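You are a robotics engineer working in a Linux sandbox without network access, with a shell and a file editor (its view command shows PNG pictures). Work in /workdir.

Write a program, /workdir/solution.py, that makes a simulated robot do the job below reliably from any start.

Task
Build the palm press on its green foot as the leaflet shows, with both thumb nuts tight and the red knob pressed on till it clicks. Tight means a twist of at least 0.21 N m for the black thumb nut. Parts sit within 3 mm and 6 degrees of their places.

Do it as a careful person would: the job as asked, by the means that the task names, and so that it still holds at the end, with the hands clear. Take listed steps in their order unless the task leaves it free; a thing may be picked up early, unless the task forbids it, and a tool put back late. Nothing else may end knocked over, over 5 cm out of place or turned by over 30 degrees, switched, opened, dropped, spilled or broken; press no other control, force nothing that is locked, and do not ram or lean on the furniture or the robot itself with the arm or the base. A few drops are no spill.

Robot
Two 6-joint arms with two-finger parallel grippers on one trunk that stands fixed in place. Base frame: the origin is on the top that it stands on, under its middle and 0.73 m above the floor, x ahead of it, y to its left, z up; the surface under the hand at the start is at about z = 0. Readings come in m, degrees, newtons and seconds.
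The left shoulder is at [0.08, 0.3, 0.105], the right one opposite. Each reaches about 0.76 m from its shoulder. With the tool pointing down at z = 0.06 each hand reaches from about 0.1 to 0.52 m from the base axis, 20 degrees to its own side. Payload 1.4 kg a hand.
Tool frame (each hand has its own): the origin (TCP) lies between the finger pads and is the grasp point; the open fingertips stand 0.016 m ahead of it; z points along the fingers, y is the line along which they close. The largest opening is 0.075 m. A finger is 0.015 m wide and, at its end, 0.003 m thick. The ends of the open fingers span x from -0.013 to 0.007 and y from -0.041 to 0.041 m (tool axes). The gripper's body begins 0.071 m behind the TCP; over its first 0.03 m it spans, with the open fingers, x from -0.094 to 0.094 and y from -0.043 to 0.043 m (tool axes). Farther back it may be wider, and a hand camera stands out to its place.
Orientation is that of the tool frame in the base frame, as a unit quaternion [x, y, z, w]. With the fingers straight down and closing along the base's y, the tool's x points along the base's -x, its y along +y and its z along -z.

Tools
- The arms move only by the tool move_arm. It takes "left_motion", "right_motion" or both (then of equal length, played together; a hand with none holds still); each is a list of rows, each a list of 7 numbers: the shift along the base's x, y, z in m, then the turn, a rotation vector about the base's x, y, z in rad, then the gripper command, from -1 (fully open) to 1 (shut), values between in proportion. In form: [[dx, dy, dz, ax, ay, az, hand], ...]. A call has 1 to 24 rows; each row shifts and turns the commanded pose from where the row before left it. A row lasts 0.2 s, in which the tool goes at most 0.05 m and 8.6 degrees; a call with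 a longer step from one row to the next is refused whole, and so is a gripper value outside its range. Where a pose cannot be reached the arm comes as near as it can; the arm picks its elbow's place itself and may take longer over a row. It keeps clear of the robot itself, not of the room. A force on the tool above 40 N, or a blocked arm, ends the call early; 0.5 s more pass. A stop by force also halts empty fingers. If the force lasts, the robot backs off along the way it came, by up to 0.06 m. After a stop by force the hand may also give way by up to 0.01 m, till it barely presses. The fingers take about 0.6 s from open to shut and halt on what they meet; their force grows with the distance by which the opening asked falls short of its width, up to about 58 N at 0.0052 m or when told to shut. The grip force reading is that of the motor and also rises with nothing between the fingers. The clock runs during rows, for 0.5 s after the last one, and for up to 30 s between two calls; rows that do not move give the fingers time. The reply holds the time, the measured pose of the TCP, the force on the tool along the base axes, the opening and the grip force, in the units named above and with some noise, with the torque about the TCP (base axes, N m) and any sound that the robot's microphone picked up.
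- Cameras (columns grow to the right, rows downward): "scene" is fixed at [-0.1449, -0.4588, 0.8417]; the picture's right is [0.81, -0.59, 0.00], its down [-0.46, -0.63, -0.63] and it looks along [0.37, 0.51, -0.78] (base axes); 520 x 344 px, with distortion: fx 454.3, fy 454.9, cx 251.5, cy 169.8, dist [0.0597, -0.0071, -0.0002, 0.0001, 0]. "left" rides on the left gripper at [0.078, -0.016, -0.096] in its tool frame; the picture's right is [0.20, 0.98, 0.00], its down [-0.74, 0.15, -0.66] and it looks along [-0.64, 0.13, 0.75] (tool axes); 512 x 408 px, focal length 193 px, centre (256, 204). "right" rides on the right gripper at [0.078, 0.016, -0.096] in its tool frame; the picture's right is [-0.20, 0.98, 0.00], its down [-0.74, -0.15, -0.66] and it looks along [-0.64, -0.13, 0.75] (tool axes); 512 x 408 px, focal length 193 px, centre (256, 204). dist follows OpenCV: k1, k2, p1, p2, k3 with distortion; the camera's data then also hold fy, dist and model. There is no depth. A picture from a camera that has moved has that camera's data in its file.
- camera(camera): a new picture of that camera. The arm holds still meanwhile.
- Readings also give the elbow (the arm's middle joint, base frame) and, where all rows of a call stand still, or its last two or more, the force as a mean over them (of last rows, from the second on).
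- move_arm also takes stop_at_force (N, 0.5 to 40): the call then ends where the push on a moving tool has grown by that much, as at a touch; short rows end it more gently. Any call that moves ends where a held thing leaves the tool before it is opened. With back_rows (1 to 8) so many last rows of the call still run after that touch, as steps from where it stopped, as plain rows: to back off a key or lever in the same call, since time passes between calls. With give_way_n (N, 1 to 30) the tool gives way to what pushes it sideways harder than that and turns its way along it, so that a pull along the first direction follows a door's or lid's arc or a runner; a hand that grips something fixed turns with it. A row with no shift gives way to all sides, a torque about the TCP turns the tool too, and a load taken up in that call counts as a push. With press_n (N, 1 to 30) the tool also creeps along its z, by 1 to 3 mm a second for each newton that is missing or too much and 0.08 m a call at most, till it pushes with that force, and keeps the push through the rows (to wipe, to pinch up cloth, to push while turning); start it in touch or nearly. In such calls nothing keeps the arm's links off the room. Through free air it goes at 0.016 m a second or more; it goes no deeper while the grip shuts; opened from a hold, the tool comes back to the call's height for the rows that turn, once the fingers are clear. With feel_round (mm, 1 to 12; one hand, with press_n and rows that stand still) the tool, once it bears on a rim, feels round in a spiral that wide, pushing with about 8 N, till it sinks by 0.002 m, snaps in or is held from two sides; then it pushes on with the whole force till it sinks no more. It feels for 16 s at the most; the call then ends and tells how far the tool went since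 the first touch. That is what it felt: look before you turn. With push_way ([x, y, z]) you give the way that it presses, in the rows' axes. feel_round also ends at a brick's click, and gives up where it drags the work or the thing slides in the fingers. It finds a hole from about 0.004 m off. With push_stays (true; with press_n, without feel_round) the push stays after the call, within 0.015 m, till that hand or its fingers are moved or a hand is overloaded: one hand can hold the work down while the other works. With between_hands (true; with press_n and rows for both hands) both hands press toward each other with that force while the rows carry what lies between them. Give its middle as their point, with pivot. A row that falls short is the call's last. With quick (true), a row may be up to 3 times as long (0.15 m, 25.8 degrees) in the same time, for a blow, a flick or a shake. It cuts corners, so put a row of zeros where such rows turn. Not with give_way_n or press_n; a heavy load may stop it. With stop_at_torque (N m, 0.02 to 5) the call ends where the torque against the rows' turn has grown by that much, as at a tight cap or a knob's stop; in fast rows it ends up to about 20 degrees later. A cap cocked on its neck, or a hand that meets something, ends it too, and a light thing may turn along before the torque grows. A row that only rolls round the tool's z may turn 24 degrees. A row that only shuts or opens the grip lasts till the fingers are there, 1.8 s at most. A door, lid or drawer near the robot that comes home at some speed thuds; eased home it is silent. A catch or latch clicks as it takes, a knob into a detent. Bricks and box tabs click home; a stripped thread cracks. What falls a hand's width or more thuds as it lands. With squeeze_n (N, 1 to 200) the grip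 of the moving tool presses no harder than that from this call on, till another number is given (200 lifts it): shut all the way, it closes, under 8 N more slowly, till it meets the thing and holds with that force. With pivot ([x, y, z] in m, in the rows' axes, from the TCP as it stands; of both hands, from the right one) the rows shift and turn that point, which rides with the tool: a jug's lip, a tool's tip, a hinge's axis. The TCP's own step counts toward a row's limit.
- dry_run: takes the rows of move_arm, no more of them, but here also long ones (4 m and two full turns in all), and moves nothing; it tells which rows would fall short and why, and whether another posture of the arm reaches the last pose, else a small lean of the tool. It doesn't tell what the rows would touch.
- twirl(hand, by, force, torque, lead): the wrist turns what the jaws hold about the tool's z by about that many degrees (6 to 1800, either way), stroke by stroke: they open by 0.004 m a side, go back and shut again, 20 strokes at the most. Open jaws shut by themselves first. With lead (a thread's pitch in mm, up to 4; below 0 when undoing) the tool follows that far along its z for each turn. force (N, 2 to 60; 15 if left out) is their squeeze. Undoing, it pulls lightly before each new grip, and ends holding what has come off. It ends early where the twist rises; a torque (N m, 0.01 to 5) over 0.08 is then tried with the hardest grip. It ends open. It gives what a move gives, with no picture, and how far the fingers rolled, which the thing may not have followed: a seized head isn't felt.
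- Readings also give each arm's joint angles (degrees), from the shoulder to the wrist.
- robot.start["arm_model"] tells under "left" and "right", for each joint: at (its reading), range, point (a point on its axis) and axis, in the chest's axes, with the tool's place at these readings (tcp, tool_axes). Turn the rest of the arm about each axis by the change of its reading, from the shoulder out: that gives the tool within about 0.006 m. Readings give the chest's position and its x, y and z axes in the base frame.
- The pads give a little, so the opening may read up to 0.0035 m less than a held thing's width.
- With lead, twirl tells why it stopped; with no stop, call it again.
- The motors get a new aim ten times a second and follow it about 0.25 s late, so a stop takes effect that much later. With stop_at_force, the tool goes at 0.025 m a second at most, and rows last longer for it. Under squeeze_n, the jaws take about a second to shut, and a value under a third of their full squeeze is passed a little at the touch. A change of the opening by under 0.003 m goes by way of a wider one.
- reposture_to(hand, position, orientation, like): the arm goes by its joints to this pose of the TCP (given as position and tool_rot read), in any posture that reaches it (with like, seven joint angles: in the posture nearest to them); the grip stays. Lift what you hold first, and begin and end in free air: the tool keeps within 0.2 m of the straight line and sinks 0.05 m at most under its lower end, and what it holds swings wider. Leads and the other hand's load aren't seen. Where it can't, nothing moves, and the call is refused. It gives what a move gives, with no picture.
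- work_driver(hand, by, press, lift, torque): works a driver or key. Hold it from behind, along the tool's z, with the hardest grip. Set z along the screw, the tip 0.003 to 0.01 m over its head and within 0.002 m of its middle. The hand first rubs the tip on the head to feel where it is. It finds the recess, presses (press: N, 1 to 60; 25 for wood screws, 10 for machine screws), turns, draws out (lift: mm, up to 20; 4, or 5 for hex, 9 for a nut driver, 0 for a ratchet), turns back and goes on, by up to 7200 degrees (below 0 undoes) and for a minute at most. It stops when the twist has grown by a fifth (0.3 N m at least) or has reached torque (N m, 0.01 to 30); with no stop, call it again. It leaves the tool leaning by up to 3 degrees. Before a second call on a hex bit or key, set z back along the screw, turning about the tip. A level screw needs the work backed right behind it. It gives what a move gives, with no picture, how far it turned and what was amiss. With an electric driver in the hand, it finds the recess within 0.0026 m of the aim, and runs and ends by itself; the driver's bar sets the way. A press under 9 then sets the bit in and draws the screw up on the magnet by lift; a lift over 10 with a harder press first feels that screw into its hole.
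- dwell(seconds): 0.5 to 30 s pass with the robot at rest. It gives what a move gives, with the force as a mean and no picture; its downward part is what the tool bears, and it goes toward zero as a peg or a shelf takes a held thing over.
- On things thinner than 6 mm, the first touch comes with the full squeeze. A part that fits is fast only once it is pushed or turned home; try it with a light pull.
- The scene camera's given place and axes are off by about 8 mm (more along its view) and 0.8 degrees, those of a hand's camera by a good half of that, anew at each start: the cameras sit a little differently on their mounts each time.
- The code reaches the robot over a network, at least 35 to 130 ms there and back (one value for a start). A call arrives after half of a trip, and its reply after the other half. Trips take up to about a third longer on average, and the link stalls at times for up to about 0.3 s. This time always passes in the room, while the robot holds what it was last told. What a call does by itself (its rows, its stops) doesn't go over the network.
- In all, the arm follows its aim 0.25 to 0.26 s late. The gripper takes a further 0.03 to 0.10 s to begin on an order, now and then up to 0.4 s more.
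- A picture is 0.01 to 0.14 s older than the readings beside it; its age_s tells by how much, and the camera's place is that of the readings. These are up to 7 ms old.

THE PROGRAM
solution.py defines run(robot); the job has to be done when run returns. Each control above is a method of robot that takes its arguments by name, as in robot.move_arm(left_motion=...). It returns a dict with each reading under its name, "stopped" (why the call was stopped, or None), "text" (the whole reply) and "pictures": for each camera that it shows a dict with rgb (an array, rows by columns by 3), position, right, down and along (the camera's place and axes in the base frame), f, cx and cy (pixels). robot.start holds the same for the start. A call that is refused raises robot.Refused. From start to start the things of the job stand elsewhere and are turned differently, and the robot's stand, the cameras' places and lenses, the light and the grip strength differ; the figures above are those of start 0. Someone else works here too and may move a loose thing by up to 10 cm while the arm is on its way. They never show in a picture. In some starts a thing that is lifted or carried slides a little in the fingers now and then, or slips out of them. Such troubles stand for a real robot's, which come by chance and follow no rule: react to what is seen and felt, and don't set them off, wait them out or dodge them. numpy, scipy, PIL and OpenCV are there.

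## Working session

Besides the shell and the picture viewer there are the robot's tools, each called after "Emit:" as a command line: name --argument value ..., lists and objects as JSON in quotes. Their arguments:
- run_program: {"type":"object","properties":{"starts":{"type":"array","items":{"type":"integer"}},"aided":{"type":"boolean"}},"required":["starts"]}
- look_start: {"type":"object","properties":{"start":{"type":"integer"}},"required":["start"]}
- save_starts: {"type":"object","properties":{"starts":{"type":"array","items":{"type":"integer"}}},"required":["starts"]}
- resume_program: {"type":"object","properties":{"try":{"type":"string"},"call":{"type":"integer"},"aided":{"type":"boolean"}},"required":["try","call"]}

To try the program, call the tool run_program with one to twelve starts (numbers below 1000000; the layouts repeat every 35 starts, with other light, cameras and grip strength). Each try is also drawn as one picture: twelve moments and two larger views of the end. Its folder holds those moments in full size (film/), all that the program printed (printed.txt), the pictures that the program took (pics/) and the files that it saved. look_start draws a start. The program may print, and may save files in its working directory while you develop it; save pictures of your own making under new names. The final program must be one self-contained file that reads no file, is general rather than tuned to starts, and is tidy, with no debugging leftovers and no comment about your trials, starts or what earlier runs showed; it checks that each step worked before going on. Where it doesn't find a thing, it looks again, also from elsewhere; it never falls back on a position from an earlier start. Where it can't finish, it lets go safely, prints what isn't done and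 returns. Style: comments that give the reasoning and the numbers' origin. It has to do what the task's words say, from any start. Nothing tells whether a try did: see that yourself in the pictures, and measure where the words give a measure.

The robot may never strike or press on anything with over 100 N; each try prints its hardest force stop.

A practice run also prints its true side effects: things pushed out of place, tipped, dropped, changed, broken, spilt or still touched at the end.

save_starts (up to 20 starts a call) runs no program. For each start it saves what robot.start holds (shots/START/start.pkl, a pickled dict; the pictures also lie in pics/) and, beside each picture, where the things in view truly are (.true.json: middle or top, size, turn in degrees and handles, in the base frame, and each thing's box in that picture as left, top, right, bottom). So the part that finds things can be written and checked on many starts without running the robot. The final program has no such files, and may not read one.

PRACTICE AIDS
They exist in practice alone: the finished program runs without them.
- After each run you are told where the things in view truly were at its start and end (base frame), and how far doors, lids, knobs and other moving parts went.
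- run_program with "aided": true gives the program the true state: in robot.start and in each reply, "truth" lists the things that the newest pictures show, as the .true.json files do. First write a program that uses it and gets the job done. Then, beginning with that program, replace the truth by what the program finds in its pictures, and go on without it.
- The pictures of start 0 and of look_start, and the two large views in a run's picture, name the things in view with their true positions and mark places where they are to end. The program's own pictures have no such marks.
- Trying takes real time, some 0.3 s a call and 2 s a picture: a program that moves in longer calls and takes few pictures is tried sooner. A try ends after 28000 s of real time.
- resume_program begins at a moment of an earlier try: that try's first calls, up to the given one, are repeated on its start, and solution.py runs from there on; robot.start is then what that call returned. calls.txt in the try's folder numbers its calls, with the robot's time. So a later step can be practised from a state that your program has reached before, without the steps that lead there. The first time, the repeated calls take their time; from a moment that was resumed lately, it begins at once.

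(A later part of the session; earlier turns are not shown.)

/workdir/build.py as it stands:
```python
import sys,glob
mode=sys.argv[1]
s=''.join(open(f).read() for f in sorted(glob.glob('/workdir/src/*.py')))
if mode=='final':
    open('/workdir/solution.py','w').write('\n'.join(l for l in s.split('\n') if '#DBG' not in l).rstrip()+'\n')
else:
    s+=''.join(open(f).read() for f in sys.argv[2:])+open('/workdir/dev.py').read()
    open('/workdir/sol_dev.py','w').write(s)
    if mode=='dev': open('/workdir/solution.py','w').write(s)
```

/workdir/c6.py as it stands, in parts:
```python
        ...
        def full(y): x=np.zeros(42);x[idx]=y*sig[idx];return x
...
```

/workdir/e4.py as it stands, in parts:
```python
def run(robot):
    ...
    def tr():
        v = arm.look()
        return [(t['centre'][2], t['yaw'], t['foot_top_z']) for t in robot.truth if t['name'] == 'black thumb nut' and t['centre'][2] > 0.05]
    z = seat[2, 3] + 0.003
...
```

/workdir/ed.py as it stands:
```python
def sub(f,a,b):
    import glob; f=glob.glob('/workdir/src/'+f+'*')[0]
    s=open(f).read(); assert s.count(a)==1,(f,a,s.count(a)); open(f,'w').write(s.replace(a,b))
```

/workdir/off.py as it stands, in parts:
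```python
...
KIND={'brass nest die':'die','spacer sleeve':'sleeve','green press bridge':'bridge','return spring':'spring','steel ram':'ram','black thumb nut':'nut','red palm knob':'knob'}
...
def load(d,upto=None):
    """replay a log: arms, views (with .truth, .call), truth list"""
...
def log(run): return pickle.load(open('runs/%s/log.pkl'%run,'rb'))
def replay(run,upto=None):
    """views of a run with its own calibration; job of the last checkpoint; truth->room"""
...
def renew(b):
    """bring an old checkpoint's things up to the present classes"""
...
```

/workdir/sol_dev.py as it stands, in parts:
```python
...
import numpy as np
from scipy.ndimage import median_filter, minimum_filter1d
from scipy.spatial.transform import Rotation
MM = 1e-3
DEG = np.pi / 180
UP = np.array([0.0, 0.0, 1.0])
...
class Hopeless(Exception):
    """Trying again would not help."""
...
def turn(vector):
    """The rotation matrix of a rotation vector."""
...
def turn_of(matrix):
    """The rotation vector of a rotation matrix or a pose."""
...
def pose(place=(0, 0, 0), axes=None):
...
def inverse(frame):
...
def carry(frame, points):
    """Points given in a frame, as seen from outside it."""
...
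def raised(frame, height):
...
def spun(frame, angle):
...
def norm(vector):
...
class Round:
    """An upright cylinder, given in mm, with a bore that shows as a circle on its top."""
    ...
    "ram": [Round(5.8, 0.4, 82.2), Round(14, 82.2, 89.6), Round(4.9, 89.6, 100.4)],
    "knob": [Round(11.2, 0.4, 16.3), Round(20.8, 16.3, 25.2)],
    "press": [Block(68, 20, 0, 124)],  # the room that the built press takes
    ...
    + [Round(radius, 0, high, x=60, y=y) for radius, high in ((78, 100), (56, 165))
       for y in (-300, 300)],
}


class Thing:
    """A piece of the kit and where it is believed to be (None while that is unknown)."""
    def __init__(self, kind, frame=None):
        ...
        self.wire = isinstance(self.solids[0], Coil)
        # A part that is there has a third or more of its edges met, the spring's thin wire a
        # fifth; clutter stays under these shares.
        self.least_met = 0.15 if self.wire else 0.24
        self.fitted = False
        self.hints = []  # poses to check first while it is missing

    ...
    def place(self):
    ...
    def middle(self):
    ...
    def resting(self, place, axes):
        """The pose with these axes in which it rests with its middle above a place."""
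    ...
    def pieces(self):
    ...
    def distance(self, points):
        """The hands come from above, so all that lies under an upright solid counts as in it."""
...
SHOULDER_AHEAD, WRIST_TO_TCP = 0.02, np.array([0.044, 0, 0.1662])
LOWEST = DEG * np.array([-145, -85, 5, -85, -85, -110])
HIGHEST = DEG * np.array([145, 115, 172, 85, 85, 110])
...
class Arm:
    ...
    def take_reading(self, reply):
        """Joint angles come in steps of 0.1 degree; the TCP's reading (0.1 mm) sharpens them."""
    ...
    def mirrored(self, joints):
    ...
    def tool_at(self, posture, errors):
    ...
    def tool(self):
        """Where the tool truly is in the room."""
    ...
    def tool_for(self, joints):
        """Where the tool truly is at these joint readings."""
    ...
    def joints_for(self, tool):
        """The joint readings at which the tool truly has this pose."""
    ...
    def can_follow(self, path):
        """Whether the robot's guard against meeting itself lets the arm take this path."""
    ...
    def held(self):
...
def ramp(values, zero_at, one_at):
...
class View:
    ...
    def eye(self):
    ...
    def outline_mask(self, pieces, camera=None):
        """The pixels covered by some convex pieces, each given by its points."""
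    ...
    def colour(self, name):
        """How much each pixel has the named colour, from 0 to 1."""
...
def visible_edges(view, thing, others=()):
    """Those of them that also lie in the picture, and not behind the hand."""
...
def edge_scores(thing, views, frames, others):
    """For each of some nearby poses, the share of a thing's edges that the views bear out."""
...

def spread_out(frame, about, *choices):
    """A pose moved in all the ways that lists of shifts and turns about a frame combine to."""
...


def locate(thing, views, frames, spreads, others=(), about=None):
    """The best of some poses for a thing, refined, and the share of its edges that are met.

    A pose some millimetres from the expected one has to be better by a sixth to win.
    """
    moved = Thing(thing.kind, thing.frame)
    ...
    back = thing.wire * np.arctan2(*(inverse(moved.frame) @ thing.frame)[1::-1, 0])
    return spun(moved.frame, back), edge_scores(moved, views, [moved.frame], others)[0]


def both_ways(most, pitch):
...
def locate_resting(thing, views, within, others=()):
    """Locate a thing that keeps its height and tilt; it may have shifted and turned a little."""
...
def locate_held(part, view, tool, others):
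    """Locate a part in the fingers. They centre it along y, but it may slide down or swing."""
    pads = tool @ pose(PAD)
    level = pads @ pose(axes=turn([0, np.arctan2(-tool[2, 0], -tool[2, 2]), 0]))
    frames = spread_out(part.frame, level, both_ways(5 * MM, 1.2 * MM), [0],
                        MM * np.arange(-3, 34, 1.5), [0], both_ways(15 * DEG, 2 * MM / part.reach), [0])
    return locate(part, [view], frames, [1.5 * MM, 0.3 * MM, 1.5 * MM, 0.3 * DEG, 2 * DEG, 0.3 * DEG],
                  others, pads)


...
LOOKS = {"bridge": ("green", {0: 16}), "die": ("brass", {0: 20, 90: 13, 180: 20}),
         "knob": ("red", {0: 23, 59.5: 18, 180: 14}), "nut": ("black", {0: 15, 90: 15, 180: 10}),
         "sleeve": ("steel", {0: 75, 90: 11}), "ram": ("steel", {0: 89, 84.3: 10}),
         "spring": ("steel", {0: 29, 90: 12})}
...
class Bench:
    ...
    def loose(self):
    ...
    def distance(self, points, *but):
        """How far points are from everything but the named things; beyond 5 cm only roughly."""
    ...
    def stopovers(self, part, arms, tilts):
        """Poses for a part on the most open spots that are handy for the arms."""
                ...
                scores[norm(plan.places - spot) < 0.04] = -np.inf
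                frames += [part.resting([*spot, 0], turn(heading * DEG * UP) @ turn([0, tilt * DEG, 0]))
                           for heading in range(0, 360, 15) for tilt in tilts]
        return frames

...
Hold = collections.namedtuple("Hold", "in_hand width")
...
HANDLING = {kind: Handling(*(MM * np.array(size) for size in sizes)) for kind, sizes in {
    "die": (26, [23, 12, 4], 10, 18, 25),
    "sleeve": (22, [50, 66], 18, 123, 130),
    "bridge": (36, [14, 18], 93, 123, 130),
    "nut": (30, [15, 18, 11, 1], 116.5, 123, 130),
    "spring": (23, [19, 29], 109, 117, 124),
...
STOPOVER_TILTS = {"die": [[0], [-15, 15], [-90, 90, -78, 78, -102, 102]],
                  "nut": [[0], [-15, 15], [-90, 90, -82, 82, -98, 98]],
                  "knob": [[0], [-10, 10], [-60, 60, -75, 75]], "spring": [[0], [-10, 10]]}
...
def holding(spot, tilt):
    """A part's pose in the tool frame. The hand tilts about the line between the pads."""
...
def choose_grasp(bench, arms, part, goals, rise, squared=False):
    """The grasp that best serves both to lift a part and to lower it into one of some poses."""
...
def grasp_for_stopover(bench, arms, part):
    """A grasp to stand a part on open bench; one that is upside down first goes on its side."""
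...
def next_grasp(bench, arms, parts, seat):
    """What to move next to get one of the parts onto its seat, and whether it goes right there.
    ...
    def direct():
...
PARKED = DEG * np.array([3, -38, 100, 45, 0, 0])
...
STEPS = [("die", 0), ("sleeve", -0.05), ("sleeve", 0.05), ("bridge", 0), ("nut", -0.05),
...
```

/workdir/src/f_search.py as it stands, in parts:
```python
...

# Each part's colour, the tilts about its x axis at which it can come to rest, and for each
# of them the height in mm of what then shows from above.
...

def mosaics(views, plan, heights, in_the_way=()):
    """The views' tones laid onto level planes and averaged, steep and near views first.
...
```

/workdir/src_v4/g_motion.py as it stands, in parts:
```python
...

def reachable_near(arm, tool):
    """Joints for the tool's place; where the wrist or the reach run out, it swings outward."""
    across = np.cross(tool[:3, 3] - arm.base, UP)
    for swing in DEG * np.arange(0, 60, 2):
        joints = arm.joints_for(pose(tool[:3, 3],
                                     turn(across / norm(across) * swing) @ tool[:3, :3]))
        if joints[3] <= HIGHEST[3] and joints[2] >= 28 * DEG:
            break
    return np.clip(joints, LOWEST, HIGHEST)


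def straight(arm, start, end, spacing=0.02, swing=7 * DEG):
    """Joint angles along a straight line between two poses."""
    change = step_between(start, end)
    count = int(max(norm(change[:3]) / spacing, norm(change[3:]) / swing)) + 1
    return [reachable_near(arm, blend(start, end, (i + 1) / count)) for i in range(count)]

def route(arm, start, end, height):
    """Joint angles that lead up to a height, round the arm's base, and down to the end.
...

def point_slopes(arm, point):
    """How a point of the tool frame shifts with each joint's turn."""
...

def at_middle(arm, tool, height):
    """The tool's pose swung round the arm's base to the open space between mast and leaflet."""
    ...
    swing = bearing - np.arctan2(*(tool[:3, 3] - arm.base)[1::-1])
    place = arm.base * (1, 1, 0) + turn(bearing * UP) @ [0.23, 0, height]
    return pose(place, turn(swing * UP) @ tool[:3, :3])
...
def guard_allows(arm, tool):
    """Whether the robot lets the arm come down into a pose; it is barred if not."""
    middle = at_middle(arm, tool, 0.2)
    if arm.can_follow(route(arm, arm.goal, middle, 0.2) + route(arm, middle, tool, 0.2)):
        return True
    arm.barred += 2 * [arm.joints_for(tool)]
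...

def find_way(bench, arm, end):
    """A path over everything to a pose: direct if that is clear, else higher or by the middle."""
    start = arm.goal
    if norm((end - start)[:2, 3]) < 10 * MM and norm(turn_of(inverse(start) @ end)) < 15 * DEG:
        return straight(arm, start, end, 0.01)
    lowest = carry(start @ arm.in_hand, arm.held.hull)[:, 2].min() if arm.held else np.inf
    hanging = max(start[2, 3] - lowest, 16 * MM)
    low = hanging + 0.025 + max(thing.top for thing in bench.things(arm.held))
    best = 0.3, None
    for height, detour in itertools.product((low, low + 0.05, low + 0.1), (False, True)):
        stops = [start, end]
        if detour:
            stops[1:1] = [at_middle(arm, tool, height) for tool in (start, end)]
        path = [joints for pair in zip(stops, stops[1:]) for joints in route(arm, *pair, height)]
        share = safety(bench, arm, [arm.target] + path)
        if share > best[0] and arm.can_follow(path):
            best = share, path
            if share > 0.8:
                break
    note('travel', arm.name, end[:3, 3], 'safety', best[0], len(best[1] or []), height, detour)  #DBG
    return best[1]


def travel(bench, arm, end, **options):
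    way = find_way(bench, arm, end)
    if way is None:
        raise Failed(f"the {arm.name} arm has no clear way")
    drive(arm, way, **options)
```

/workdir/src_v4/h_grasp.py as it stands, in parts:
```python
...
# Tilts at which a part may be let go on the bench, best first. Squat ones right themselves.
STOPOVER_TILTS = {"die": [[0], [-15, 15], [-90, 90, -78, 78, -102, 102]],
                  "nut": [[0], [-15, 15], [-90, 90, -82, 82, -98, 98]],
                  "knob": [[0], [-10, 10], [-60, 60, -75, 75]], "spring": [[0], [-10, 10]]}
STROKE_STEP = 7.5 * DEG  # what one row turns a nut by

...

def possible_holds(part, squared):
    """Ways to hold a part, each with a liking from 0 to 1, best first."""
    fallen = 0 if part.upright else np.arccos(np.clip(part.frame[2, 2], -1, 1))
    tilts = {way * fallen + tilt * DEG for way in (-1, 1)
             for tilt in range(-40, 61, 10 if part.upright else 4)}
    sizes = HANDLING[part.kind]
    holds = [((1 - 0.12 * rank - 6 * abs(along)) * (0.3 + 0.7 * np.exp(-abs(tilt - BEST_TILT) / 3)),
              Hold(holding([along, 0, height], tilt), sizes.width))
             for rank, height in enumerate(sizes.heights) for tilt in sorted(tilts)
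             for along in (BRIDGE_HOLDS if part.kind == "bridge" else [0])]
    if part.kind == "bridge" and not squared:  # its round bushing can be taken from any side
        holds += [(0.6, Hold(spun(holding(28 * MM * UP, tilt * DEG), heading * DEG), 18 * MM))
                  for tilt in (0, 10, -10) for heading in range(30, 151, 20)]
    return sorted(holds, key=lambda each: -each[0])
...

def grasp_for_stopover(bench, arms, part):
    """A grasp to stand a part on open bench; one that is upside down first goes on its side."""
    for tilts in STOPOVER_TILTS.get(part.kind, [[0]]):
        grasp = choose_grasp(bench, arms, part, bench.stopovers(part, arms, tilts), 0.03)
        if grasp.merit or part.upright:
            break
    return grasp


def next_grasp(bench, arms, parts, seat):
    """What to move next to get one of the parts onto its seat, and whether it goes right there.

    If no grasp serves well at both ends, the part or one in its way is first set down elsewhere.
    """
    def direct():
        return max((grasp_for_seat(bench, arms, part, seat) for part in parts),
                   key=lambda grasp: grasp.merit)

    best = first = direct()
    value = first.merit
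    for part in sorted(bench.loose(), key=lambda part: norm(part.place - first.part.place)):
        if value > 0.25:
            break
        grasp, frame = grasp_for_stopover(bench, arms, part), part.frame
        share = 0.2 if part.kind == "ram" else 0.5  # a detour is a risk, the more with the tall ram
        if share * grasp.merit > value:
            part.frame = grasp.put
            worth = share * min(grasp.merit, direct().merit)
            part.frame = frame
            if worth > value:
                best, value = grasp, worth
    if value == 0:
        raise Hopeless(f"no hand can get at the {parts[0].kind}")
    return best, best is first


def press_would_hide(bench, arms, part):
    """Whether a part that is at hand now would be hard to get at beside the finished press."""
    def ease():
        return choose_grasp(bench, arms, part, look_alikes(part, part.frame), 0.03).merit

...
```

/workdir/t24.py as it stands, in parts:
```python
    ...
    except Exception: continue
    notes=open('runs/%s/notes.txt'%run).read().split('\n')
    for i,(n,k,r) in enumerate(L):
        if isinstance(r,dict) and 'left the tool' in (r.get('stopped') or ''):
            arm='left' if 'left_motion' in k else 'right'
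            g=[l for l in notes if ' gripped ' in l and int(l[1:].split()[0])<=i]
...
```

```bash
cd /workdir; cat t15.py | head -30; cat > t31.py <<'EOF'
# true in-hand changes between grip and later looks
from off import *
import re
for run in sys.argv[1:]:
    run=run.replace('runs/','')
    try: job,views,T=replay(run)
    except Exception as e: continue
    V={v.call:v for v in views}; out=[]; L=log(run)
    for l in open('runs/%s/notes.txt'%run):
        w=l.split()
        if len(w)<4: continue
        c=int(w[0][1:])
        if w[2]=='measure': last=[t for t in V[c].truth if KIND.get(t['name'])==w[3]] if c in V else []
        if w[2]=='gripped':
            kind=w[3]; arms,_,_=load('runs/'+run,c+1) if False else (None,None,None)
            name='left' if 'left_motion' in L[c][1] else 'right'; a=[a for a in job.arms if a.name==name][0]; a.take_reading(L[c][2]); tool=a.tool_for(a.joints)
            ts=[t for t in last if norm(carry(T,t['centre'])-tool[:3,3])<.08]
            ref=(carry(inverse(tool),carry(T,ts[0]['centre'])),ts[0]['tilt']) if ts else None; n=0
        if w[2]=='held' and c in V:
            v=V[c]; tool=v.arm.tool_at(v.posture,v.arm.errors); n+=1
            ts=[t for t in v.truth if KIND.get(t['name'])==kind and norm(carry(T,t['centre'])-tool[:3,3])<.08]
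            if not ts: continue
            now=(carry(inverse(tool),carry(T,ts[0]['centre'])),ts[0]['tilt'])
            if ref and (norm(now[0]-ref[0])>.003 or abs(now[1]-ref[1])>2): print(run[:3],run[9:],c,kind,'look',n,(tool[:3,:3]@(now[0]-ref[0])/MM).round(),'tilt',ref[1],'->',now[1])
            ref=now
EOF
export OMP_NUM_THREADS=1; (python3 t31.py runs/019_* > tmp/o1 2>&1 &  python3 t31.py runs/021_* | grep -v "021 9 .*bridge" > tmp/o2 2>&1; wait); cat tmp/o1 tmp/o2
```

```text
# dataset of all close views with truth: tmp/D_<run>.pkl = (bench, arms, [(view, kind, dbg)], T)
from off import *
for d in sys.argv[1:]:
    run=d.split('/')[-1]
    try: job,views,T=replay(run)
    except Exception as e: print(run,e); continue
    V={v.call:v for v in views}; out=[]
    for f in sorted(glob.glob(d+'/dbg/*.png')):
        c,kind=f.split('/')[-1][:-4].split('_'); c=int(c)
        if c in V: out.append((V[c],kind))
    pickle.dump((job.bench,sorted(out,key=lambda o:o[0].call),T),open('tmp/D_%s.pkl'%run,'wb'))
019 12 508 spring look 3 [ 1. -2. -0.] tilt 0 -> 7
019 16 161 sleeve look 1 [ -2.   1. -27.] tilt 0 -> 1
019 16 174 sleeve look 3 [-2.  2.  2.] tilt 3 -> 0
019 20 183 die look 6 [ 2. -2. -2.] tilt 1 -> 18
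019 21 489 spring look 2 [1. 0. 0.] tilt 0 -> 3
019 23 216 bridge look 1 [  3.  -5. -30.] tilt 0 -> 0
019 23 785 spring look 2 [-0.  2.  0.] tilt 0 -> 3
019 25 135 sleeve look 1 [ -3.   1. -25.] tilt 0 -> 1
019 27 469 spring look 1 [ 3.  0. -2.] tilt 0 -> 0
019 27 549 knob look 3 [ 2. -0.  3.] tilt 0 -> 10
019 5 560 spring look 8 [ 0. -1. -1.] tilt 0 -> 12
021 14 186 sleeve look 1 [  3.  -1. -22.] tilt 0 -> 0
021 14 287 bridge look 2 [-0.  2. -3.] tilt 0 -> 4
021 14 289 bridge look 3 [ 1. -0.  0.] tilt 4 -> 1
021 14 802 knob look 3 [ 0.  0. -1.] tilt 0 -> 4
021 16 132 die look 2 [-0. -1. -3.] tilt 0 -> 1
021 16 418 nut look 2 [-1. -0. -0.] tilt 0 -> 11
021 16 443 nut look 2 [2. 1. 0.] tilt 1 -> 10
021 16 469 nut look 2 [ 0. -0.  1.] tilt 0 -> 5
021 16 471 nut look 3 [ 1.  0. -1.] tilt 5 -> 10
021 16 628 ram look 2 [-0. -1.  0.] tilt 2 -> 12
021 16 666 ram look 1 [  3.   2. -29.] tilt 84 -> 84
021 16 706 ram look 2 [-0.  1.  0.] tilt 84 -> 1
021 20 529 spring look 1 [0. 3. 5.] tilt 0 -> 0
021 23 233 sleeve look 1 [  2.  -1. -27.] tilt 0 -> 2
021 23 425 sleeve look 2 [-0.  0. -1.] tilt 90 -> 179
021 23 461 bridge look 2 [ 1.  1. -4.] tilt 1 -> 5
021 23 463 bridge look 3 [-1.  1. -0.] tilt 5 -> 0
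021 23 853 nut look 1 [-0. -4. -1.] tilt 0 -> 1
021 23 1095 nut look 1 [ 0. -3. -1.] tilt 0 -> 0
021 23 1151 nut look 6 [ 1. -2.  2.] tilt 1 -> 1
021 23 1460 spring look 3 [-0. -1.  0.] tilt 0 -> 4
021 23 1508 ram look 4 [-5. -1.  1.] tilt 2 -> 10
021 31 381 nut look 2 [-0. -0. -0.] tilt 1 -> 10
021 5 379 nut look 2 [1. 0. 0.] tilt 1 -> 5
021 5 600 ram look 4 [-2.  5. -1.] tilt 2 -> 9
021 6 393 nut look 2 [ 0. -0. -0.] tilt 1 -> 10
021 6 538 spring look 1 [-1.  3. -0.] tilt 0 -> 0
```

```bash
cd /workdir; export OMP_NUM_THREADS=1 OPENBLAS_NUM_THREADS=1; python3 build.py x; cat > t32.py <<'EOF'
# positives / negatives at the seats
from off import *
def cshare(thing,v):
    m=v.outline_mask(thing.pieces())*v.clear
    return (m*v.colour(LOOKS[thing.kind][0])).sum()/(m.sum()+1)
res=collections.defaultdict(list)
for run in sys.argv[2:]:
    run=run.replace('runs/','')
    job,views,T=replay(run); foot=renew(job.bench).foot; V={v.call:v for v in views}
    calls=[int(l.split()[0][1:]) for l in open('runs/%s/notes.txt'%run) if ' measure ' in l]
    seats=[Thing(k,foot.frame@pose([a,0,HANDLING[k].home])) for k,a in STEPS]
    for v in [V[c] for c in calls if c in V]+views[20:34:5]:
        if norm(v.eye[:2]-foot.place[:2])>.2: continue
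        there=[]
        for s in seats:
            ts=[t for t in v.truth if KIND.get(t['name'])==s.kind and norm((carry(T,t['centre'])-s.place)[:2])<.004 and abs(t['foot_top_z'][0]-s.place[2])<.009]
            if ts: there.append(Thing(s.kind,raised(s.frame,ts[0]['foot_top_z'][0]-s.place[2])))
            else: there.append(None)
        n=max([i+1 for i,t in enumerate(there) if t]+[0]); known=[foot]+[t or s for t,s in zip(there[:n],seats)]
        for tag,t in (('+',there[n-1] if n else None),('-',seats[n] if n<9 else None)):
            if t and len(visible_edges(v,t,[k for k in known if k is not t])[0])>20:
                f,met=locate_resting(t,[v],10*MM,[k for k in known if k is not t]); res[t.kind,tag].append((met,cshare(Thing(t.kind,f),v),norm((f-t.frame)[:3,3])/MM))
pickle.dump(dict(res),open(sys.argv[1],'wb'))
EOF
(python3 t32.py tmp/r1.pkl runs/019_start{5,10,12,21,23,27} runs/021_start{5,6} & python3 t32.py tmp/r2.pkl runs/021_start{9,14,16,20,22,23,31,33}; wait); python3 - <<'EOF'
import pickle,numpy as np
a,b=[pickle.load(open('tmp/r%d.pkl'%i,'rb')) for i in (1,2)]
for k in sorted(set(a)|set(b)):
    x=np.array(a.get(k,[])+b.get(k,[])); print(k,len(x),'met',np.percentile(x[:,0],[0,10,50,90,100]).round(2),'col',np.percentile(x[:,1],[0,50,100]).round(2),'off',np.percentile(x[:,2],[0,10,50,100]).round(1))
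EOF
```

```text
('bridge', '+') 28 met [0.37 0.4  0.45 0.48 0.49] col [0.24 0.77 0.9 ] off [0.2 0.3 0.5 5.3]
('bridge', '-') 26 met [0.01 0.06 0.09 0.12 0.16] col [0.   0.07 0.88] off [ 0.3  2.4  8.8 13.5]
('die', '+') 32 met [0.35 0.4  0.44 0.49 0.51] col [0.53 0.79 0.89] off [0.2 0.3 0.9 2.8]
('die', '-') 51 met [0.02 0.28 0.38 0.41 0.49] col [0.   0.   0.95] off [ 0.4  2.   6.1 13. ]
('knob', '+') 13 met [0.35 0.42 0.46 0.5  0.56] col [0.79 0.84 0.92] off [0.3 0.5 0.9 1.3]
('knob', '-') 19 met [0.05 0.07 0.1  0.17 0.23] col [0.  0.  0.8] off [ 4.3  4.7  7.3 12.8]
('nut', '+') 64 met [0.2  0.3  0.39 0.46 0.52] col [0.39 0.92 0.95] off [0.1 0.2 0.6 5. ]
('nut', '-') 50 met [0.01 0.05 0.09 0.14 0.25] col [0.   0.04 0.98] off [ 0.7  2.7  8.  13.7]
('ram', '+') 20 met [0.19 0.21 0.28 0.36 0.52] col [0.3  0.58 0.95] off [0.2 0.3 0.9 1.9]
('ram', '-') 25 met [0.02 0.05 0.08 0.13 0.19] col [0.25 0.47 0.59] off [ 2.5  4.6  8.7 12.1]
('sleeve', '+') 51 met [0.02 0.29 0.4  0.46 0.51] col [0.   0.63 0.95] off [ 0.2  0.4  1.  13.2]
('sleeve', '-') 56 met [-0.08  0.01  0.13  0.21  0.34] col [0.01 0.11 0.59] off [ 4.1  6.7  7.8 13.7]
('spring', '+') 25 met [0.19 0.26 0.29 0.33 0.37] col [0.48 0.74 0.93] off [0.1 0.4 1.4 3. ]
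('spring', '-') 33 met [0.06 0.07 0.13 0.22 0.24] col [0.   0.02 0.75] off [ 0.3  1.2  2.2 11.4]
```

```bash
cd /workdir; cat t6.py; grep -n "route(\|pace" src/*.py | grep -v "^src/g_"
```

```text
from off import *
sol_dev.note=lambda *a:None
def show(g): return '%s%3.0f'%(g.part.kind[:2],100*g.merit)+('%s%.0f/%.0f'%(g.arm.name[0],carry(inverse(g.hold.in_hand),PAD)[2]/MM,np.arcsin(g.hold.in_hand[2,0])/DEG) if 0<g.merit<.6 else '')
for s in sys.argv[1:]:
  arms,b=pickle.load(open('tmp/B%s.pkl'%s,'rb')); out=[]; t0=time.time()
  for p in b.parts:
    if p.kind in('nut','spring','ram','knob') and press_would_hide(b,arms,p):
        g=grasp_for_stopover(b,arms,p); out.append('EARLY '+show(g))
        if g.merit: p.frame=g.put; out[-1]+=str((p.place[:2]/MM).round())
  for kind,along in STEPS:
    z=HANDLING[kind]; seat=b.foot.frame@pose([along,0,z.home])
    for i in range(4):
        try: g,d=next_grasp(b,arms,[p for p in b.loose() if p.kind==kind],seat)
        except Hopeless as e: out.append('FAIL '+kind); p=[p for p in b.loose() if p.kind==kind][0]; break
        p=g.part; p.frame=g.put
        if g.merit<.6 or not d: out.append(show(g)+('' if d else '>'+str((p.place[:2]/MM).round())))
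        if d: break
    p.frame=seat;p.fitted=True
    if kind=='nut':
        p.frame=raised(seat,-.0075)
  print(s,'%.0fs'%(time.time()-t0),'|'.join(out),flush=True)
src/b_shapes.py:13:    angle = np.linspace(0, 2 * np.pi, max(12, int(radius / 0.4 / MM)), endpoint=False)
src/b_shapes.py:19:    """Where rays enter and leave the space between two values of one coordinate."""
src/b_shapes.py:71:        turns = np.linspace(0, 6, 150)
src/b_shapes.py:231:            corners = np.linspace(first, second, count, axis=axis)
src/c_arm.py:182:    def rows_through(self, corners, pace=1.0):
src/c_arm.py:183:        """Aims from corner to corner in joint space, within a row's 50 mm and 8.6 degrees."""
src/c_arm.py:188:                               for share in np.linspace(0, 1, 5)])
src/c_arm.py:190:            count = int(need / pace) + 1
src/i_job.py:87:                path = route(arm, arm.goal, arm.tool_for(joints), 0.17)
src/i_job.py:91:            drive(arm, route(arm, arm.goal, arm.tool_for(arm.mirrored(PARKED)), 0.17))
```

```bash
cd /workdir; cat > tmp/p.py <<'EOF'
from ed import sub
# colour check
sub('b_','''        # A part that is there has a third or more of its edges met, the spring's thin wire a
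        # fifth; clutter stays under these shares.
        self.least_met = 0.15 if self.wire else 0.24
''','''        # A part that is there has a third or more of its edges met, the thin and shiny spring
        # and ram a fifth; clutter stays under these shares.
        self.least_met = 0.15 if kind in ("spring", "ram") else 0.22
''')
s=open('src/f_search.py').read(); i=s.index("# Each part's colour, the tilts"); j=s.index('def mosaics'); looks=s[i:j].rstrip()+'\n'
open('src/f_search.py','w').write(s[:i]+s[j:])
sub('b_','''       for y in (-300, 300)],
}
''','''       for y in (-300, 300)],
}
'''+looks)
sub('d_','''def spread_out(''','''def colour_share(thing, views):
    """How much of a thing's outline is filled with its own colour."""
    masks = [view.outline_mask(thing.pieces()) * view.clear for view in views]
    filled = sum((mask * view.colour(LOOKS[thing.kind][0])).sum() for mask, view in zip(masks, views))
    return filled / (np.sum(masks) + 1)


def spread_out(''')
sub('d_','''    A pose some millimetres from the expected one has to be better by a sixth to win.
''','''    A pose some millimetres from the expected one has to be better by a sixth to win. Edges
    count only together with the right colour, as an empty seat has much the same ones.
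''')
sub('d_','''    return spun(moved.frame, back), edge_scores(moved, views, [moved.frame], others)[0]
''','''    met = edge_scores(moved, views, [moved.frame], others)[0]
    return spun(moved.frame, back), met * ramp(colour_share(moved, views), 0.05, 0.25)
''')
sub('d_','''    """Locate a part in the fingers. They centre it along y, but it may slide down or swing."""
''','''    """Locate a part in the fingers. They centre it along y, but it may slide down, and the
    bridge's weight may also swing it.
    """
''')
sub('d_','''    frames = spread_out(part.frame, level, both_ways(5 * MM, 1.2 * MM), [0],
                        MM * np.arange(-3, 34, 1.5), [0], both_ways(15 * DEG, 2 * MM / part.reach), [0])
    return locate(part, [view], frames, [1.5 * MM, 0.3 * MM, 1.5 * MM, 0.3 * DEG, 2 * DEG, 0.3 * DEG],
                  others, pads)
''','''    swings = both_ways((15 if part.kind == "bridge" else 2.5) * DEG, 2 * MM / part.reach)
    frames = spread_out(part.frame, level, both_ways(4 * MM, 1.2 * MM), [0],
                        MM * np.arange(-3, 34, 1.5), [0], swings, [0])
    spreads = [1.5 * MM, 0.3 * MM, 1.5 * MM, 0.3 * DEG, 1.5 * DEG, 0.3 * DEG]
    return locate(part, [view], frames, spreads, others, pads)
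''')
# motion
sub('c_','corners, pace=1.0):','corners):')
sub('c_','int(need / pace) + 1','int(need) + 1')
s=open('src/g_motion.py').read()
i=s.index('def reachable_near'); j=s.index('def straight')
s=s[:i]+'''def reachable_near(arm, tool):
    """Joints for a pose. Where the wrist or the reach run out, the tool swings outward: about
    the TCP or, close to the base, where the hand would meet the upper arm, about the wrist.
    """
    across = np.cross(tool[:3, 3] - arm.base, UP)
    pivot = carry(tool, -WRIST_TO_TCP * ramp(norm(across), 0.24, 0.16))
    for swing in DEG * np.arange(0, 60, 2):
        joints = arm.joints_for(pose(pivot, turn(across / norm(across) * swing))
                                @ pose(-pivot) @ tool)
        if joints[3] <= HIGHEST[3] and joints[2] >= 28 * DEG:
            break
    return np.clip(joints, LOWEST, HIGHEST)


'''+s[j:]
i=s.index('def route'); j=s.index('def point_slopes')
s=s[:i]+'''def sweep(arm, start, end):
    """Poses that lead from one to another round the arm's base, about a row apart.

    The hand turns about the vertical, so that what it carries stays upright, and it turns
    the way round that the roll joint allows.
    """
    offsets = np.array([tool[:3, 3] - arm.base for tool in (start, end)])
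    polar = np.c_[norm(offsets[:, :2]), np.arctan2(offsets[:, 1], offsets[:, 0]), offsets[:, 2]]
    by_joints = (reachable_near(arm, end) - reachable_near(arm, start))[[0, 5]].sum()
    spin = np.arctan2(end[1, 1], end[0, 1]) - np.arctan2(start[1, 1], start[0, 1])
    spin += 2 * np.pi * np.round((by_joints - spin) / (2 * np.pi))
    rest = turn_of(start[:3, :3].T @ turn(-spin * UP) @ end[:3, :3])
    count = int(max(norm(offsets[1] - offsets[0]) / 0.03, np.hypot(spin, norm(rest)) / (7 * DEG)))
    shares = np.linspace(0, 1, count + 2)[1:]
    return [pose(arm.base + (out * np.cos(bearing), out * np.sin(bearing), up),
                 turn(share * spin * UP) @ start[:3, :3] @ turn(share * rest))
            for share, (out, bearing, up) in zip(shares, np.linspace(*polar, count + 2)[1:])]


def route(arm, stops, height, least_height=None):
    """Joint angles that lead up, along some stops at a height, and down to the last of them.

    Given the least height for any pose, the route rises and sinks once, and no more than it must.
    """
    tops = [raised(tool, max(0, height - tool[2, 3])) for tool in stops]
    tools = tops[:1] + [tool for pair in zip(tops, tops[1:]) for tool in sweep(arm, *pair)]
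    if least_height:
        needs = maximum_filter1d([least_height(tool) for tool in tools], 3)
        needs = np.minimum(np.maximum.accumulate(needs), np.maximum.accumulate(needs[::-1])[::-1])
        tools = [raised(tool, need - tool[2, 3]) for tool, need in zip(tools, needs)]
    tools = [stops[0], *tools, stops[-1]]
    return [joints for pair in zip(tools, tools[1:]) if not np.allclose(*pair)
            for joints in straight(arm, *pair, 0.02 if arm.held else 0.04, 7.5 * DEG)]


'''+s[j:]
s=s.replace('''    middle = at_middle(arm, tool, 0.2)
    if arm.can_follow(route(arm, arm.goal, middle, 0.2) + route(arm, middle, tool, 0.2)):
''','''    if arm.can_follow(route(arm, [arm.goal, at_middle(arm, tool), tool], 0.17)):
''')
s=s.replace('def at_middle(arm, tool, height):','def at_middle(arm, tool):').replace('@ [0.23, 0, height]','@ [0.23, 0, 0]')
i=s.index('def find_way'); j=s.index('def travel')
s=s[:i]+'''def find_way(bench, arm, end):
    """A path to a pose: direct if that is clear, else higher or by the middle.

    The empty hand goes over everything. A part is carried low, where a fall does least harm.
    """
    start = arm.goal
    if norm((end - start)[:2, 3]) < 10 * MM and norm(turn_of(inverse(start) @ end)) < 15 * DEG:
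        return straight(arm, start, end, 0.01)
    load = carry(arm.in_hand, arm.held.hull) if arm.held else np.zeros((1, 3))
    hanging = max(-(load @ np.array([start[2, :3], end[2, :3]]).T).min(), 16 * MM)
    over_all = hanging + 0.025 + max(thing.top for thing in bench.things(arm.held))

    def least_height(tool):
        for height in np.arange(hanging + 0.045, over_all, 0.015):  # holders are 38 mm high
            if clearance(bench, arm, reachable_near(arm, raised(tool, height - tool[2, 3]))) > 0.021:
                return height
        return over_all

    levels = [(over_all + more, None) for more in (0, 0.05, 0.1)]
    if arm.held:
        levels.insert(0, (over_all, least_height))
    best = 0.3, None
    for level, detour in itertools.product(levels, (False, True)):
        middles = [at_middle(arm, tool) for tool in (start, end) if detour]
        path = route(arm, [start, *middles, end], *level)
        share = safety(bench, arm, [arm.target] + path)
        if share > best[0] and arm.can_follow(path):
            best = share, path
            if share > 0.8:
                break
    note('travel', arm.name, end[:3, 3], 'safety', best[0], len(best[1] or []), levels.index(level), detour)  #DBG
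    return best[1]


'''+s[j:]
open('src/g_motion.py','w').write(s)
sub('a_','import median_filter, minimum_filter1d','import maximum_filter1d, median_filter, minimum_filter1d')
sub('i_','route(arm, arm.goal, arm.tool_for(joints), 0.17)','route(arm, [arm.goal, arm.tool_for(joints)], 0.17)')
sub('i_','route(arm, arm.goal, arm.tool_for(arm.mirrored(PARKED)), 0.17)','route(arm, [arm.goal, arm.tool_for(arm.mirrored(PARKED))], 0.17)')
EOF
PYTHONPATH=. python3 tmp/p.py; python3 build.py x
```

```text
(no output)
```

```bash
cd /workdir; cat > tmp/p.py <<'EOF'
from ed import sub
sub('h_','''"spring": [[0], [-10, 10]]}''','''
                  "spring": [[0], [-10, 10], [-90, 90]], "sleeve": [[0], [-90, 90]],
                  "ram": [[0], [-84, 84]], "bridge": [[0]]}''')
sub('h_','[-60, 60, -75, 75]], \n','[-60, 60, -75, 75]],\n')
sub('h_','STOPOVER_TILTS.get(part.kind, [[0]])','STOPOVER_TILTS[part.kind]')
sub('h_','''    return sorted(holds,''','''    if part.kind in ("die", "nut") and not (squared or part.looks_round):
        # One that has rolled against something can still be taken by its flat faces.
        on_edge = pose(axes=np.eye(3)[[1, 2, 0]]) @ pose(-part.height / 2 * UP)
        holds += [(0.6, Hold(holding(4 * MM * UP, tilt * DEG) @ on_edge, round(part.height, 3)))
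                  for tilt in (15, 0, -15, 30)]
    return sorted(holds,''')
sub('h_','''    """A grasp to stand a part on open bench; one that is upside down first goes on its side."""
    for tilts in STOPOVER_TILTS[part.kind]:
        grasp = choose_grasp(bench, arms, part, bench.stopovers(part, arms, tilts), 0.03)
        if grasp.merit or part.upright:
            break
    return grasp
''','''    """A grasp to stand a part on open bench. If a fallen one can't be, it is laid there."""
    best = None
    for rank, tilts in enumerate(STOPOVER_TILTS[part.kind]):
        grasp = choose_grasp(bench, arms, part, bench.stopovers(part, arms, tilts), 0.03)
        if best is None or grasp.merit * 0.5 ** rank > best.merit:
            best = grasp._replace(merit=grasp.merit * 0.5 ** rank)
        if best.merit > 0.1 or part.upright:
            break
    return best
''')
sub('h_','''    best = first = direct()
    value = first.merit
''','''    def prospect():
        fallen = [part for part in parts if not part.upright]
        return max([direct().merit] + [grasp_for_stopover(bench, arms, part).merit for part in fallen])

    best = first = direct()
    value = first.merit
''')
sub('h_','min(grasp.merit, direct().merit)','min(grasp.merit, prospect())')
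sub('i_','''    if job.bench:
        job.leave()''','''    if job.bench:
        job.leave()
    if not steps:
        for _ in range(3):  # the spring may go on quivering for a minute after it is let go
            robot.dwell(seconds=30)
''')
EOF
PYTHONPATH=. python3 tmp/p.py; python3 build.py x; cat > t33.py <<'EOF'
# Monte Carlo of planning for dropped parts
from off import *
sol_dev.note=lambda *a:None
def show(g): return '%s%.0f%s%.0f'%(g.part.kind[:2],100*g.merit,g.arm.name[0].upper(),np.arccos(np.clip(g.put[2,2],-1,1))/DEG)
for seed in range(int(sys.argv[1]),int(sys.argv[2]),int(sys.argv[3]) if len(sys.argv)>3 else 1):
    rng=np.random.default_rng(seed); s=rng.integers(35); arms,b=pickle.load(open('tmp/B%d.pkl'%s,'rb')); renew(b)
    n=[0,1,2,4,5,6,7,8,0][seed%9]
    for kind,along in STEPS[:n+1]:
        seat=b.foot.frame@pose([along,0,HANDLING[kind].home]); p=[p for p in b.parts if p.kind==kind and not p.fitted][0]; p.frame=seat; p.fitted=True
    p.fitted=False; tilt=rng.choice(list(LOOKS[kind][1])[1:])
    while True:
        p.frame=p.resting([rng.uniform(.08,.45),b.foot.place[1]+rng.uniform(-.35,.25),0],turn(rng.uniform(0,7)*UP)@turn([tilt*DEG,0,0]))
        pts=lambda:np.c_[carry(p.frame,p.hull)[:,:2],np.full(len(p.hull),.012)]
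        if b.distance(pts(),p).min()>.001: break
    rolled=''
    if tilt==90 and rng.random()<.6:
        f=p.frame; way=f[:3,0]*rng.choice([-1,1])
        for k in range(150):
            p.frame=pose(way*MM*k)@f
            if b.distance(pts(),p).min()<.001: rolled='rolled'; break
        else: p.frame=f
    out=[]; t0=time.time(); at=(p.middle[:2]/MM).round()
    for i in range(6):
        try: g,d=next_grasp(b,arms,[p],seat)
        except Hopeless: out.append('FAIL'); break
        out.append(show(g)); g.part.frame=g.put if d else settled(g.part,g.put)
        if d: break
    else: out.append('LOOP')
    print(seed,s,kind,tilt,rolled,at,'%.0fs'%(time.time()-t0),' '.join(out),flush=True)
EOF
export OMP_NUM_THREADS=1 OPENBLAS_NUM_THREADS=1; (timeout 560 python3 t33.py 0 27 > tmp/o1 2>&1 & timeout 560 python3 t33.py 27 54 > tmp/o2 2>&1; wait); cat tmp/o1 tmp/o2
```

```text
0 29 die 180  [ 180. -319.] 225s kn95R0 di12R102 br90R0 di19R78 br92R0 sp95L0 LOOP
1 16 sleeve 90 rolled [ 441. -251.] 153s nu43L0 sl11R90 sl11R90 sl11R90 sl11R90 sl11R90 LOOP
2 29 sleeve 90  [190. 145.] 77s nu84L0 sl9L90 sl10L90 sl11L90 sl11L90 sl11L90 LOOP
3 28 nut 90  [168.  95.] 0s nu74R0
4 25 nut 180  [269. 397.] 61s sp97L0 nu9L98 nu75R0
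5 23 spring 90  [ 379. -336.] 16s sp1R90 sp8L0
6 15 ram 84.3  [207. -69.] 14s kn97R0 kn98L0 kn98L0 kn98L0 kn98L0 kn98L0 LOOP
7 33 knob 180.0  [412.  71.] 1s FAIL
27 0 die 180  [ 196. -313.] 465s kn94R0 sp57L0 kn97R0 kn97R0 kn97R0 kn97R0 LOOP
28 23 sleeve 90 rolled [ 64. -28.] 8s FAIL
29 32 sleeve 90  [ 221. -336.] 82s kn87R0 sl9R90 kn98R0 sl11R90 kn98R0 sl11R90 LOOP
30 3 nut 90  [ 239. -231.] 0s nu76R0
```

```bash
cd /workdir; cat > tmp/p.py <<'EOF'
from ed import sub
sub('b_','max(12, int(radius / 0.4 / MM))','3 + int(radius / 0.43 / MM)')
sub('b_','''Round(20.8, 16.3, 25.2)],''','''Round(20.8, 16.3, 25.2), Round(0.1, 32, 32)],  # and its crown''')
sub('b_','180: 14})','180: 16})')
s=open('src/h_grasp.py').read()
i=s.index('def possible_holds'); j=s.index('    if part.kind == "bridge" and not squared')
s=s[:i]+'''def possible_holds(part, squared):
    """Ways to hold a part, each with a liking from 0 to 1, best first."""
    sizes, tilts = HANDLING[part.kind], DEG * np.arange(-40, 61, 10)
    spots = BRIDGE_HOLDS if part.kind == "bridge" else [0]
    if not part.upright:
        fallen = np.arccos(np.clip(part.frame[2, 2], -1, 1))
        tilts = {round((way * fallen + tilt + np.pi) % (2 * np.pi) - np.pi, 3)
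                 for way in (-1, 1) for tilt in DEG * np.arange(-42, 61, 6)}
        spots = (-4 * MM, 4 * MM)  # above the axis, for the fingertips to clear the bench
    holds = [((1 - 0.12 * rank - 6 * abs(x)) * (0.3 + 0.7 * np.exp(-abs(tilt - BEST_TILT) / 3)),
              Hold(holding([x, 0, height], tilt), sizes.width))
             for rank, height in enumerate(sizes.heights) for tilt in tilts for x in spots]
'''+s[j:]
i=s.index('def grasp_for_stopover'); j=s.index('def press_would_hide')
s=s[:i]+'''def grasp_for_stopover(bench, arms, part):
    """A grasp to stand a part on open bench. If a fallen one can't be, it is laid there."""
    for tilts in STOPOVER_TILTS[part.kind]:
        grasp = choose_grasp(bench, arms, part, bench.stopovers(part, arms, tilts), 0.03)
        if grasp.merit or part.upright:
            break
    return grasp


def own_move(bench, arms, parts, seat):
    """The best move of one of the parts toward a seat, its worth, and whether it ends there."""
    direct = max((grasp_for_seat(bench, arms, part, seat) for part in parts),
                 key=lambda grasp: grasp.merit)
    part, frame = direct.part, direct.part.frame
    share = 0.2 if part.kind == "ram" else 0.5  # a detour is a risk, the more with the tall ram
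    if direct.merit < share / 2:
        grasp = grasp_for_stopover(bench, arms, part)
        worth = share * grasp.merit
        if worth > direct.merit and part.upright:
            part.frame = grasp.put
            worth = min(worth, share * grasp_for_seat(bench, arms, part, seat).merit)
            part.frame = frame
        if worth > direct.merit:
            return grasp, worth, False
    return direct, direct.merit, True


def next_grasp(bench, arms, parts, seat):
    """What to move next to get one of the parts onto its seat, and whether it goes right there.

    If no grasp serves well at both ends, the part or one in its way is first set down elsewhere.
    """
    best, worth, direct = own_move(bench, arms, parts, seat)
    place = best.part.place
    for other in sorted(bench.loose(), key=lambda part: norm(part.place - place))[1:]:
        if worth > 0.15 or norm(other.place - place) > 0.16:
            break
        grasp, frame = grasp_for_stopover(bench, arms, other), other.frame
        share = 0.2 if other.kind == "ram" else 0.5
        if share * grasp.merit > worth:
            other.frame = grasp.put
            then = share * min(grasp.merit, own_move(bench, arms, parts, seat)[1])
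            other.frame = frame
            if then > worth:
                best, worth, direct = grasp, then, False
    if worth == 0:
        raise Hopeless(f"no hand can get at the {parts[0].kind}")
    return best, direct


'''+s[j:]
open('src/h_grasp.py','w').write(s)
EOF
PYTHONPATH=. python3 tmp/p.py; python3 build.py x; export OMP_NUM_THREADS=1 OPENBLAS_NUM_THREADS=1; (timeout 400 python3 t33.py 0 27 > tmp/o1 2>&1 & timeout 400 python3 t33.py 27 54 > tmp/o2 2>&1; wait); cat tmp/o1 tmp/o2
```

```text
/workdir/sol_dev.py:109: RuntimeWarning: invalid value encountered in divide
  np.tile((end - start) / norm(end - start), (count, 1))]
0 29 die 180  [ 180. -319.] 9s di43R102 di79L15 di73L0
1 16 sleeve 90 rolled [ 441. -251.] 0s sl69R0
2 29 sleeve 90  [190. 145.] 7s sl46L90 sl75L90 sl75L90 sl75L90 sl75L90 sl75L90 LOOP
3 28 nut 90  [168.  95.] 0s nu72R0
4 25 nut 180  [269. 397.] 5s nu37L98 nu47L0
5 23 spring 90  [ 379. -336.] 7s sp45R90 sp76R90 sp3R0 sp97R0
6 15 ram 84.3  [207. -69.] 1s ra64R84 ra77R0
7 33 knob 180.0  [412.  71.] 11s FAIL
8 25 die 90  [445.   2.] 3s di51R15 di72L0
9 14 die 180  [186.  69.] 18s di35R102 di67R78 di72R78 di72R78 di72R78 di72R78 LOOP
10 27 sleeve 90  [ 270. -103.] 0s sl74L0
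11 4 sleeve 90  [ 182. -262.] 0s sl33L0
12 21 nut 90 rolled [ 424. -300.] 9s ra97R0 nu47R90 nu67L0
13 31 nut 180  [396. 297.] 6s nu35L98 nu64L0
14 5 spring 90  [317.  43.] 0s sp66L0
15 32 ram 84.3  [208. -75.] 0s ra32R0
16 18 knob 180.0  [ 239. -227.] 12s FAIL
17 25 die 180  [140. 146.] 67s di16R102 di19R0 di73L0
18 31 die 90  [345. -21.] 6s di56L90 di53L15 di70R0
19 20 sleeve 90 rolled [181. 156.] 0s sl74L0
20 31 sleeve 90 rolled [354. -58.] 5s ra98L0 sl29R0
21 10 nut 180  [313. 305.] 6s nu36L98 nu68L0
22 26 nut 90  [ 154. -234.] 3s nu34R98 nu60R0
23 1 spring 90  [ 317. -163.] 0s sp76R0
24 13 ram 84.3  [112. 207.] 0s ra31L0
25 17 knob 59.5  [ 371. -417.] 2s FAIL
26 30 die 90  [ 167. -146.] 3s di65L78 di46R0
/workdir/sol_dev.py:109: RuntimeWarning: invalid value encountered in divide
  np.tile((end - start) / norm(end - start), (count, 1))]
27 0 die 180  [ 196. -313.] 12s di36R102 nu97R0 di47L0
28 23 sleeve 90 rolled [ 64. -28.] 3s sl1R0 sl72R0
29 32 sleeve 90  [ 221. -336.] 4s kn87R0 sl76R90 sl67R0
30 3 nut 90  [ 239. -231.] 0s nu74R0
31 19 nut 180  [105. 161.] 9s nu36L98 nu72R0
32 30 spring 90  [292.  40.] 0s sp70L0
33 30 ram 84.3  [290. 358.] 0s ra71L0
34 2 knob 59.5  [259. 235.] 1s kn37L0
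35 3 die 90  [250. 275.] 3s di48L15 di62R0
36 13 die 90  [227. 298.] 5s di73L90 di55R15 di55L0
37 5 sleeve 90  [ 325. -245.] 1s sl45R0
38 8 sleeve 90 rolled [ 342. -232.] 0s sl72R0
39 34 nut 180  [294. 187.] 8s nu36L98 nu76L0
40 19 nut 180  [337. 323.] 5s nu35L98 nu72R0
41 23 spring 90  [ 364. -569.] 5s sp7R10 sp97R0
42 3 ram 84.3  [242. 229.] 0s ra13L0
43 17 knob 180.0  [  96. -478.] 10s FAIL
44 23 die 90 rolled [ 188. -395.] 27s ra97R0 di26R15 FAIL
45 32 die 180  [276. 109.] 51s di28L102 nu96L0 di18L15 di62L0
46 17 sleeve 90  [ 367. -183.] 0s sl47R0
47 3 sleeve 90  [438. -94.] 1s sl51L0
48 4 nut 90 rolled [276. 104.] 5s FAIL
49 1 nut 90  [299.  -5.] 39s ra97R0 nu32R98 nu67R82 nu67R82 nu67R82 nu67R82 LOOP
50 27 spring 90 rolled [389. 145.] 1s sp17L0
51 13 ram 84.3  [194. -86.] 0s ra75R0
52 33 knob 180.0  [284. 186.] 12s FAIL
53 26 die 90 rolled [329. -93.] 7s di21R15 di65R0
```

```bash
cd /workdir; cat > tmp/p.py <<'EOF'
from ed import sub
sub('b_','Round(0.1, 32, 32)','Round(0.2, 31.6, 32)')
s=open('src/h_grasp.py').read()
i=s.index('STOPOVER_TILTS = '); j=s.index('STROKE_STEP =')
s=s[:i]+'''STOPOVER_TILTS = {"die": [[0], [15, 30], [78, 90, 102, 114]], "nut": [[0], [12, 24], [82, 90, 98]],
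                  "knob": [[0], [14], [60, 75], [90, 100]], "spring": [[0], [10, 20], [90]],
                  "sleeve": [[0], [90]], "ram": [[0], [84]], "bridge": [[0]]}
'''+s[j:]
open('src/h_grasp.py','w').write(s)
sub('f_','''                frames += [part.resting([*spot, 0], turn(heading * DEG * UP) @ turn([0, tilt * DEG, 0]))
                           for heading in range(0, 360, 15) for tilt in tilts]
''','''                headings = DEG * np.arange(0, 360, 15)
                if tilts[0] > 45:  # laid in line with an arm, it can be tipped up by the wrist
                    way = min((spot - arm.base[:2] for arm in arms), key=norm)
                    headings = np.arctan2(*way[::-1]) + DEG * np.array([0, 15, -15, 180, 165, 195])
                frames += [part.resting([*spot, 0], turn(heading * UP) @ turn([0, tilt * DEG, 0]))
                           for heading in headings for tilt in {*tilts, *np.negative(tilts)}]
''')
EOF
PYTHONPATH=. python3 tmp/p.py; python3 build.py x; export OMP_NUM_THREADS=1 OPENBLAS_NUM_THREADS=1; (timeout 500 python3 t33.py 0 45 > tmp/o1 2>&1 & timeout 500 python3 t33.py 45 90 > tmp/o2 2>&1; wait); cat tmp/o1 tmp/o2 | wc -l; cat tmp/o1 tmp/o2 | grep -E "FAIL|LOOP|knob| [0-9]{2,3}s"
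```

```text
90
0 29 die 180  [ 180. -319.] 18s di42R114 di66L78 sl97L0 di65L30 di72L0
7 33 knob 180.0  [412.  71.] 17s kn40R100 kn81R0
9 14 die 180  [186.  69.] 13s di40R114 di76R30 di56R0
12 21 nut 90 rolled [ 424. -300.] 11s ra97R0 nu47R98 nu35R0
13 31 nut 180  [396. 297.] 10s nu35L98 nu73L98 nu69L0
16 18 knob 180.0  [ 239. -227.] 15s kn43R100 kn80R0
17 25 die 180  [140. 146.] 20s di40L114 di32R30 di73L0
25 17 knob 59.5  [ 371. -417.] 3s FAIL
27 0 die 180  [ 196. -313.] 14s di36R114 nu97R0 di47L0
31 19 nut 180  [105. 161.] 14s FAIL
34 2 knob 59.5  [259. 235.] 2s kn37L0
39 34 nut 180  [294. 187.] 11s nu36L98 nu77L0
40 19 nut 180  [337. 323.] 7s FAIL
43 17 knob 180.0  [  96. -478.] 13s kn44R100 kn80R0
44 23 die 90 rolled [ 188. -395.] 26s ra97R0 di54R30 FAIL
45 32 die 180  [276. 109.] 18s di31L114 di77L30 di75R0
48 4 nut 90 rolled [276. 104.] 5s FAIL
49 1 nut 90  [299.  -5.] 35s ra97R0 nu32R98 nu67R82 nu43R0
52 33 knob 180.0  [284. 186.] 16s kn41L100 kn81L0
58 17 nut 90 rolled [ 390. -401.] 5s FAIL
61 14 knob 59.5  [366. 110.] 4s FAIL
62 15 die 180  [357. 178.] 11s di41L114 di73L78 di77L30 di66R0
67 27 nut 90 rolled [ 80. 208.] 9s FAIL
70 22 knob 59.5  [348. -52.] 0s kn75R0
71 33 die 90  [275.  62.] 16s di15L78 di73R102 di47L0
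72 33 die 180  [ 345. -208.] 61s sl95R0 di7R114 di60L30 di66L0
73 28 sleeve 90 rolled [ 139. -263.] 5s FAIL
75 23 nut 90  [ 137. -246.] 4s FAIL
76 19 nut 180  [ 438. -109.] 19s FAIL
79 3 knob 180.0  [ 112. -211.] 19s kn46R100 kn81R0
80 31 die 180  [  87. -168.] 11s di44R114 di75R30 di68R0
88 17 knob 59.5  [ 325. -416.] 0s kn80R0
89 30 die 180  [365. 252.] 13s di39L114 di72L30 di70R0
```

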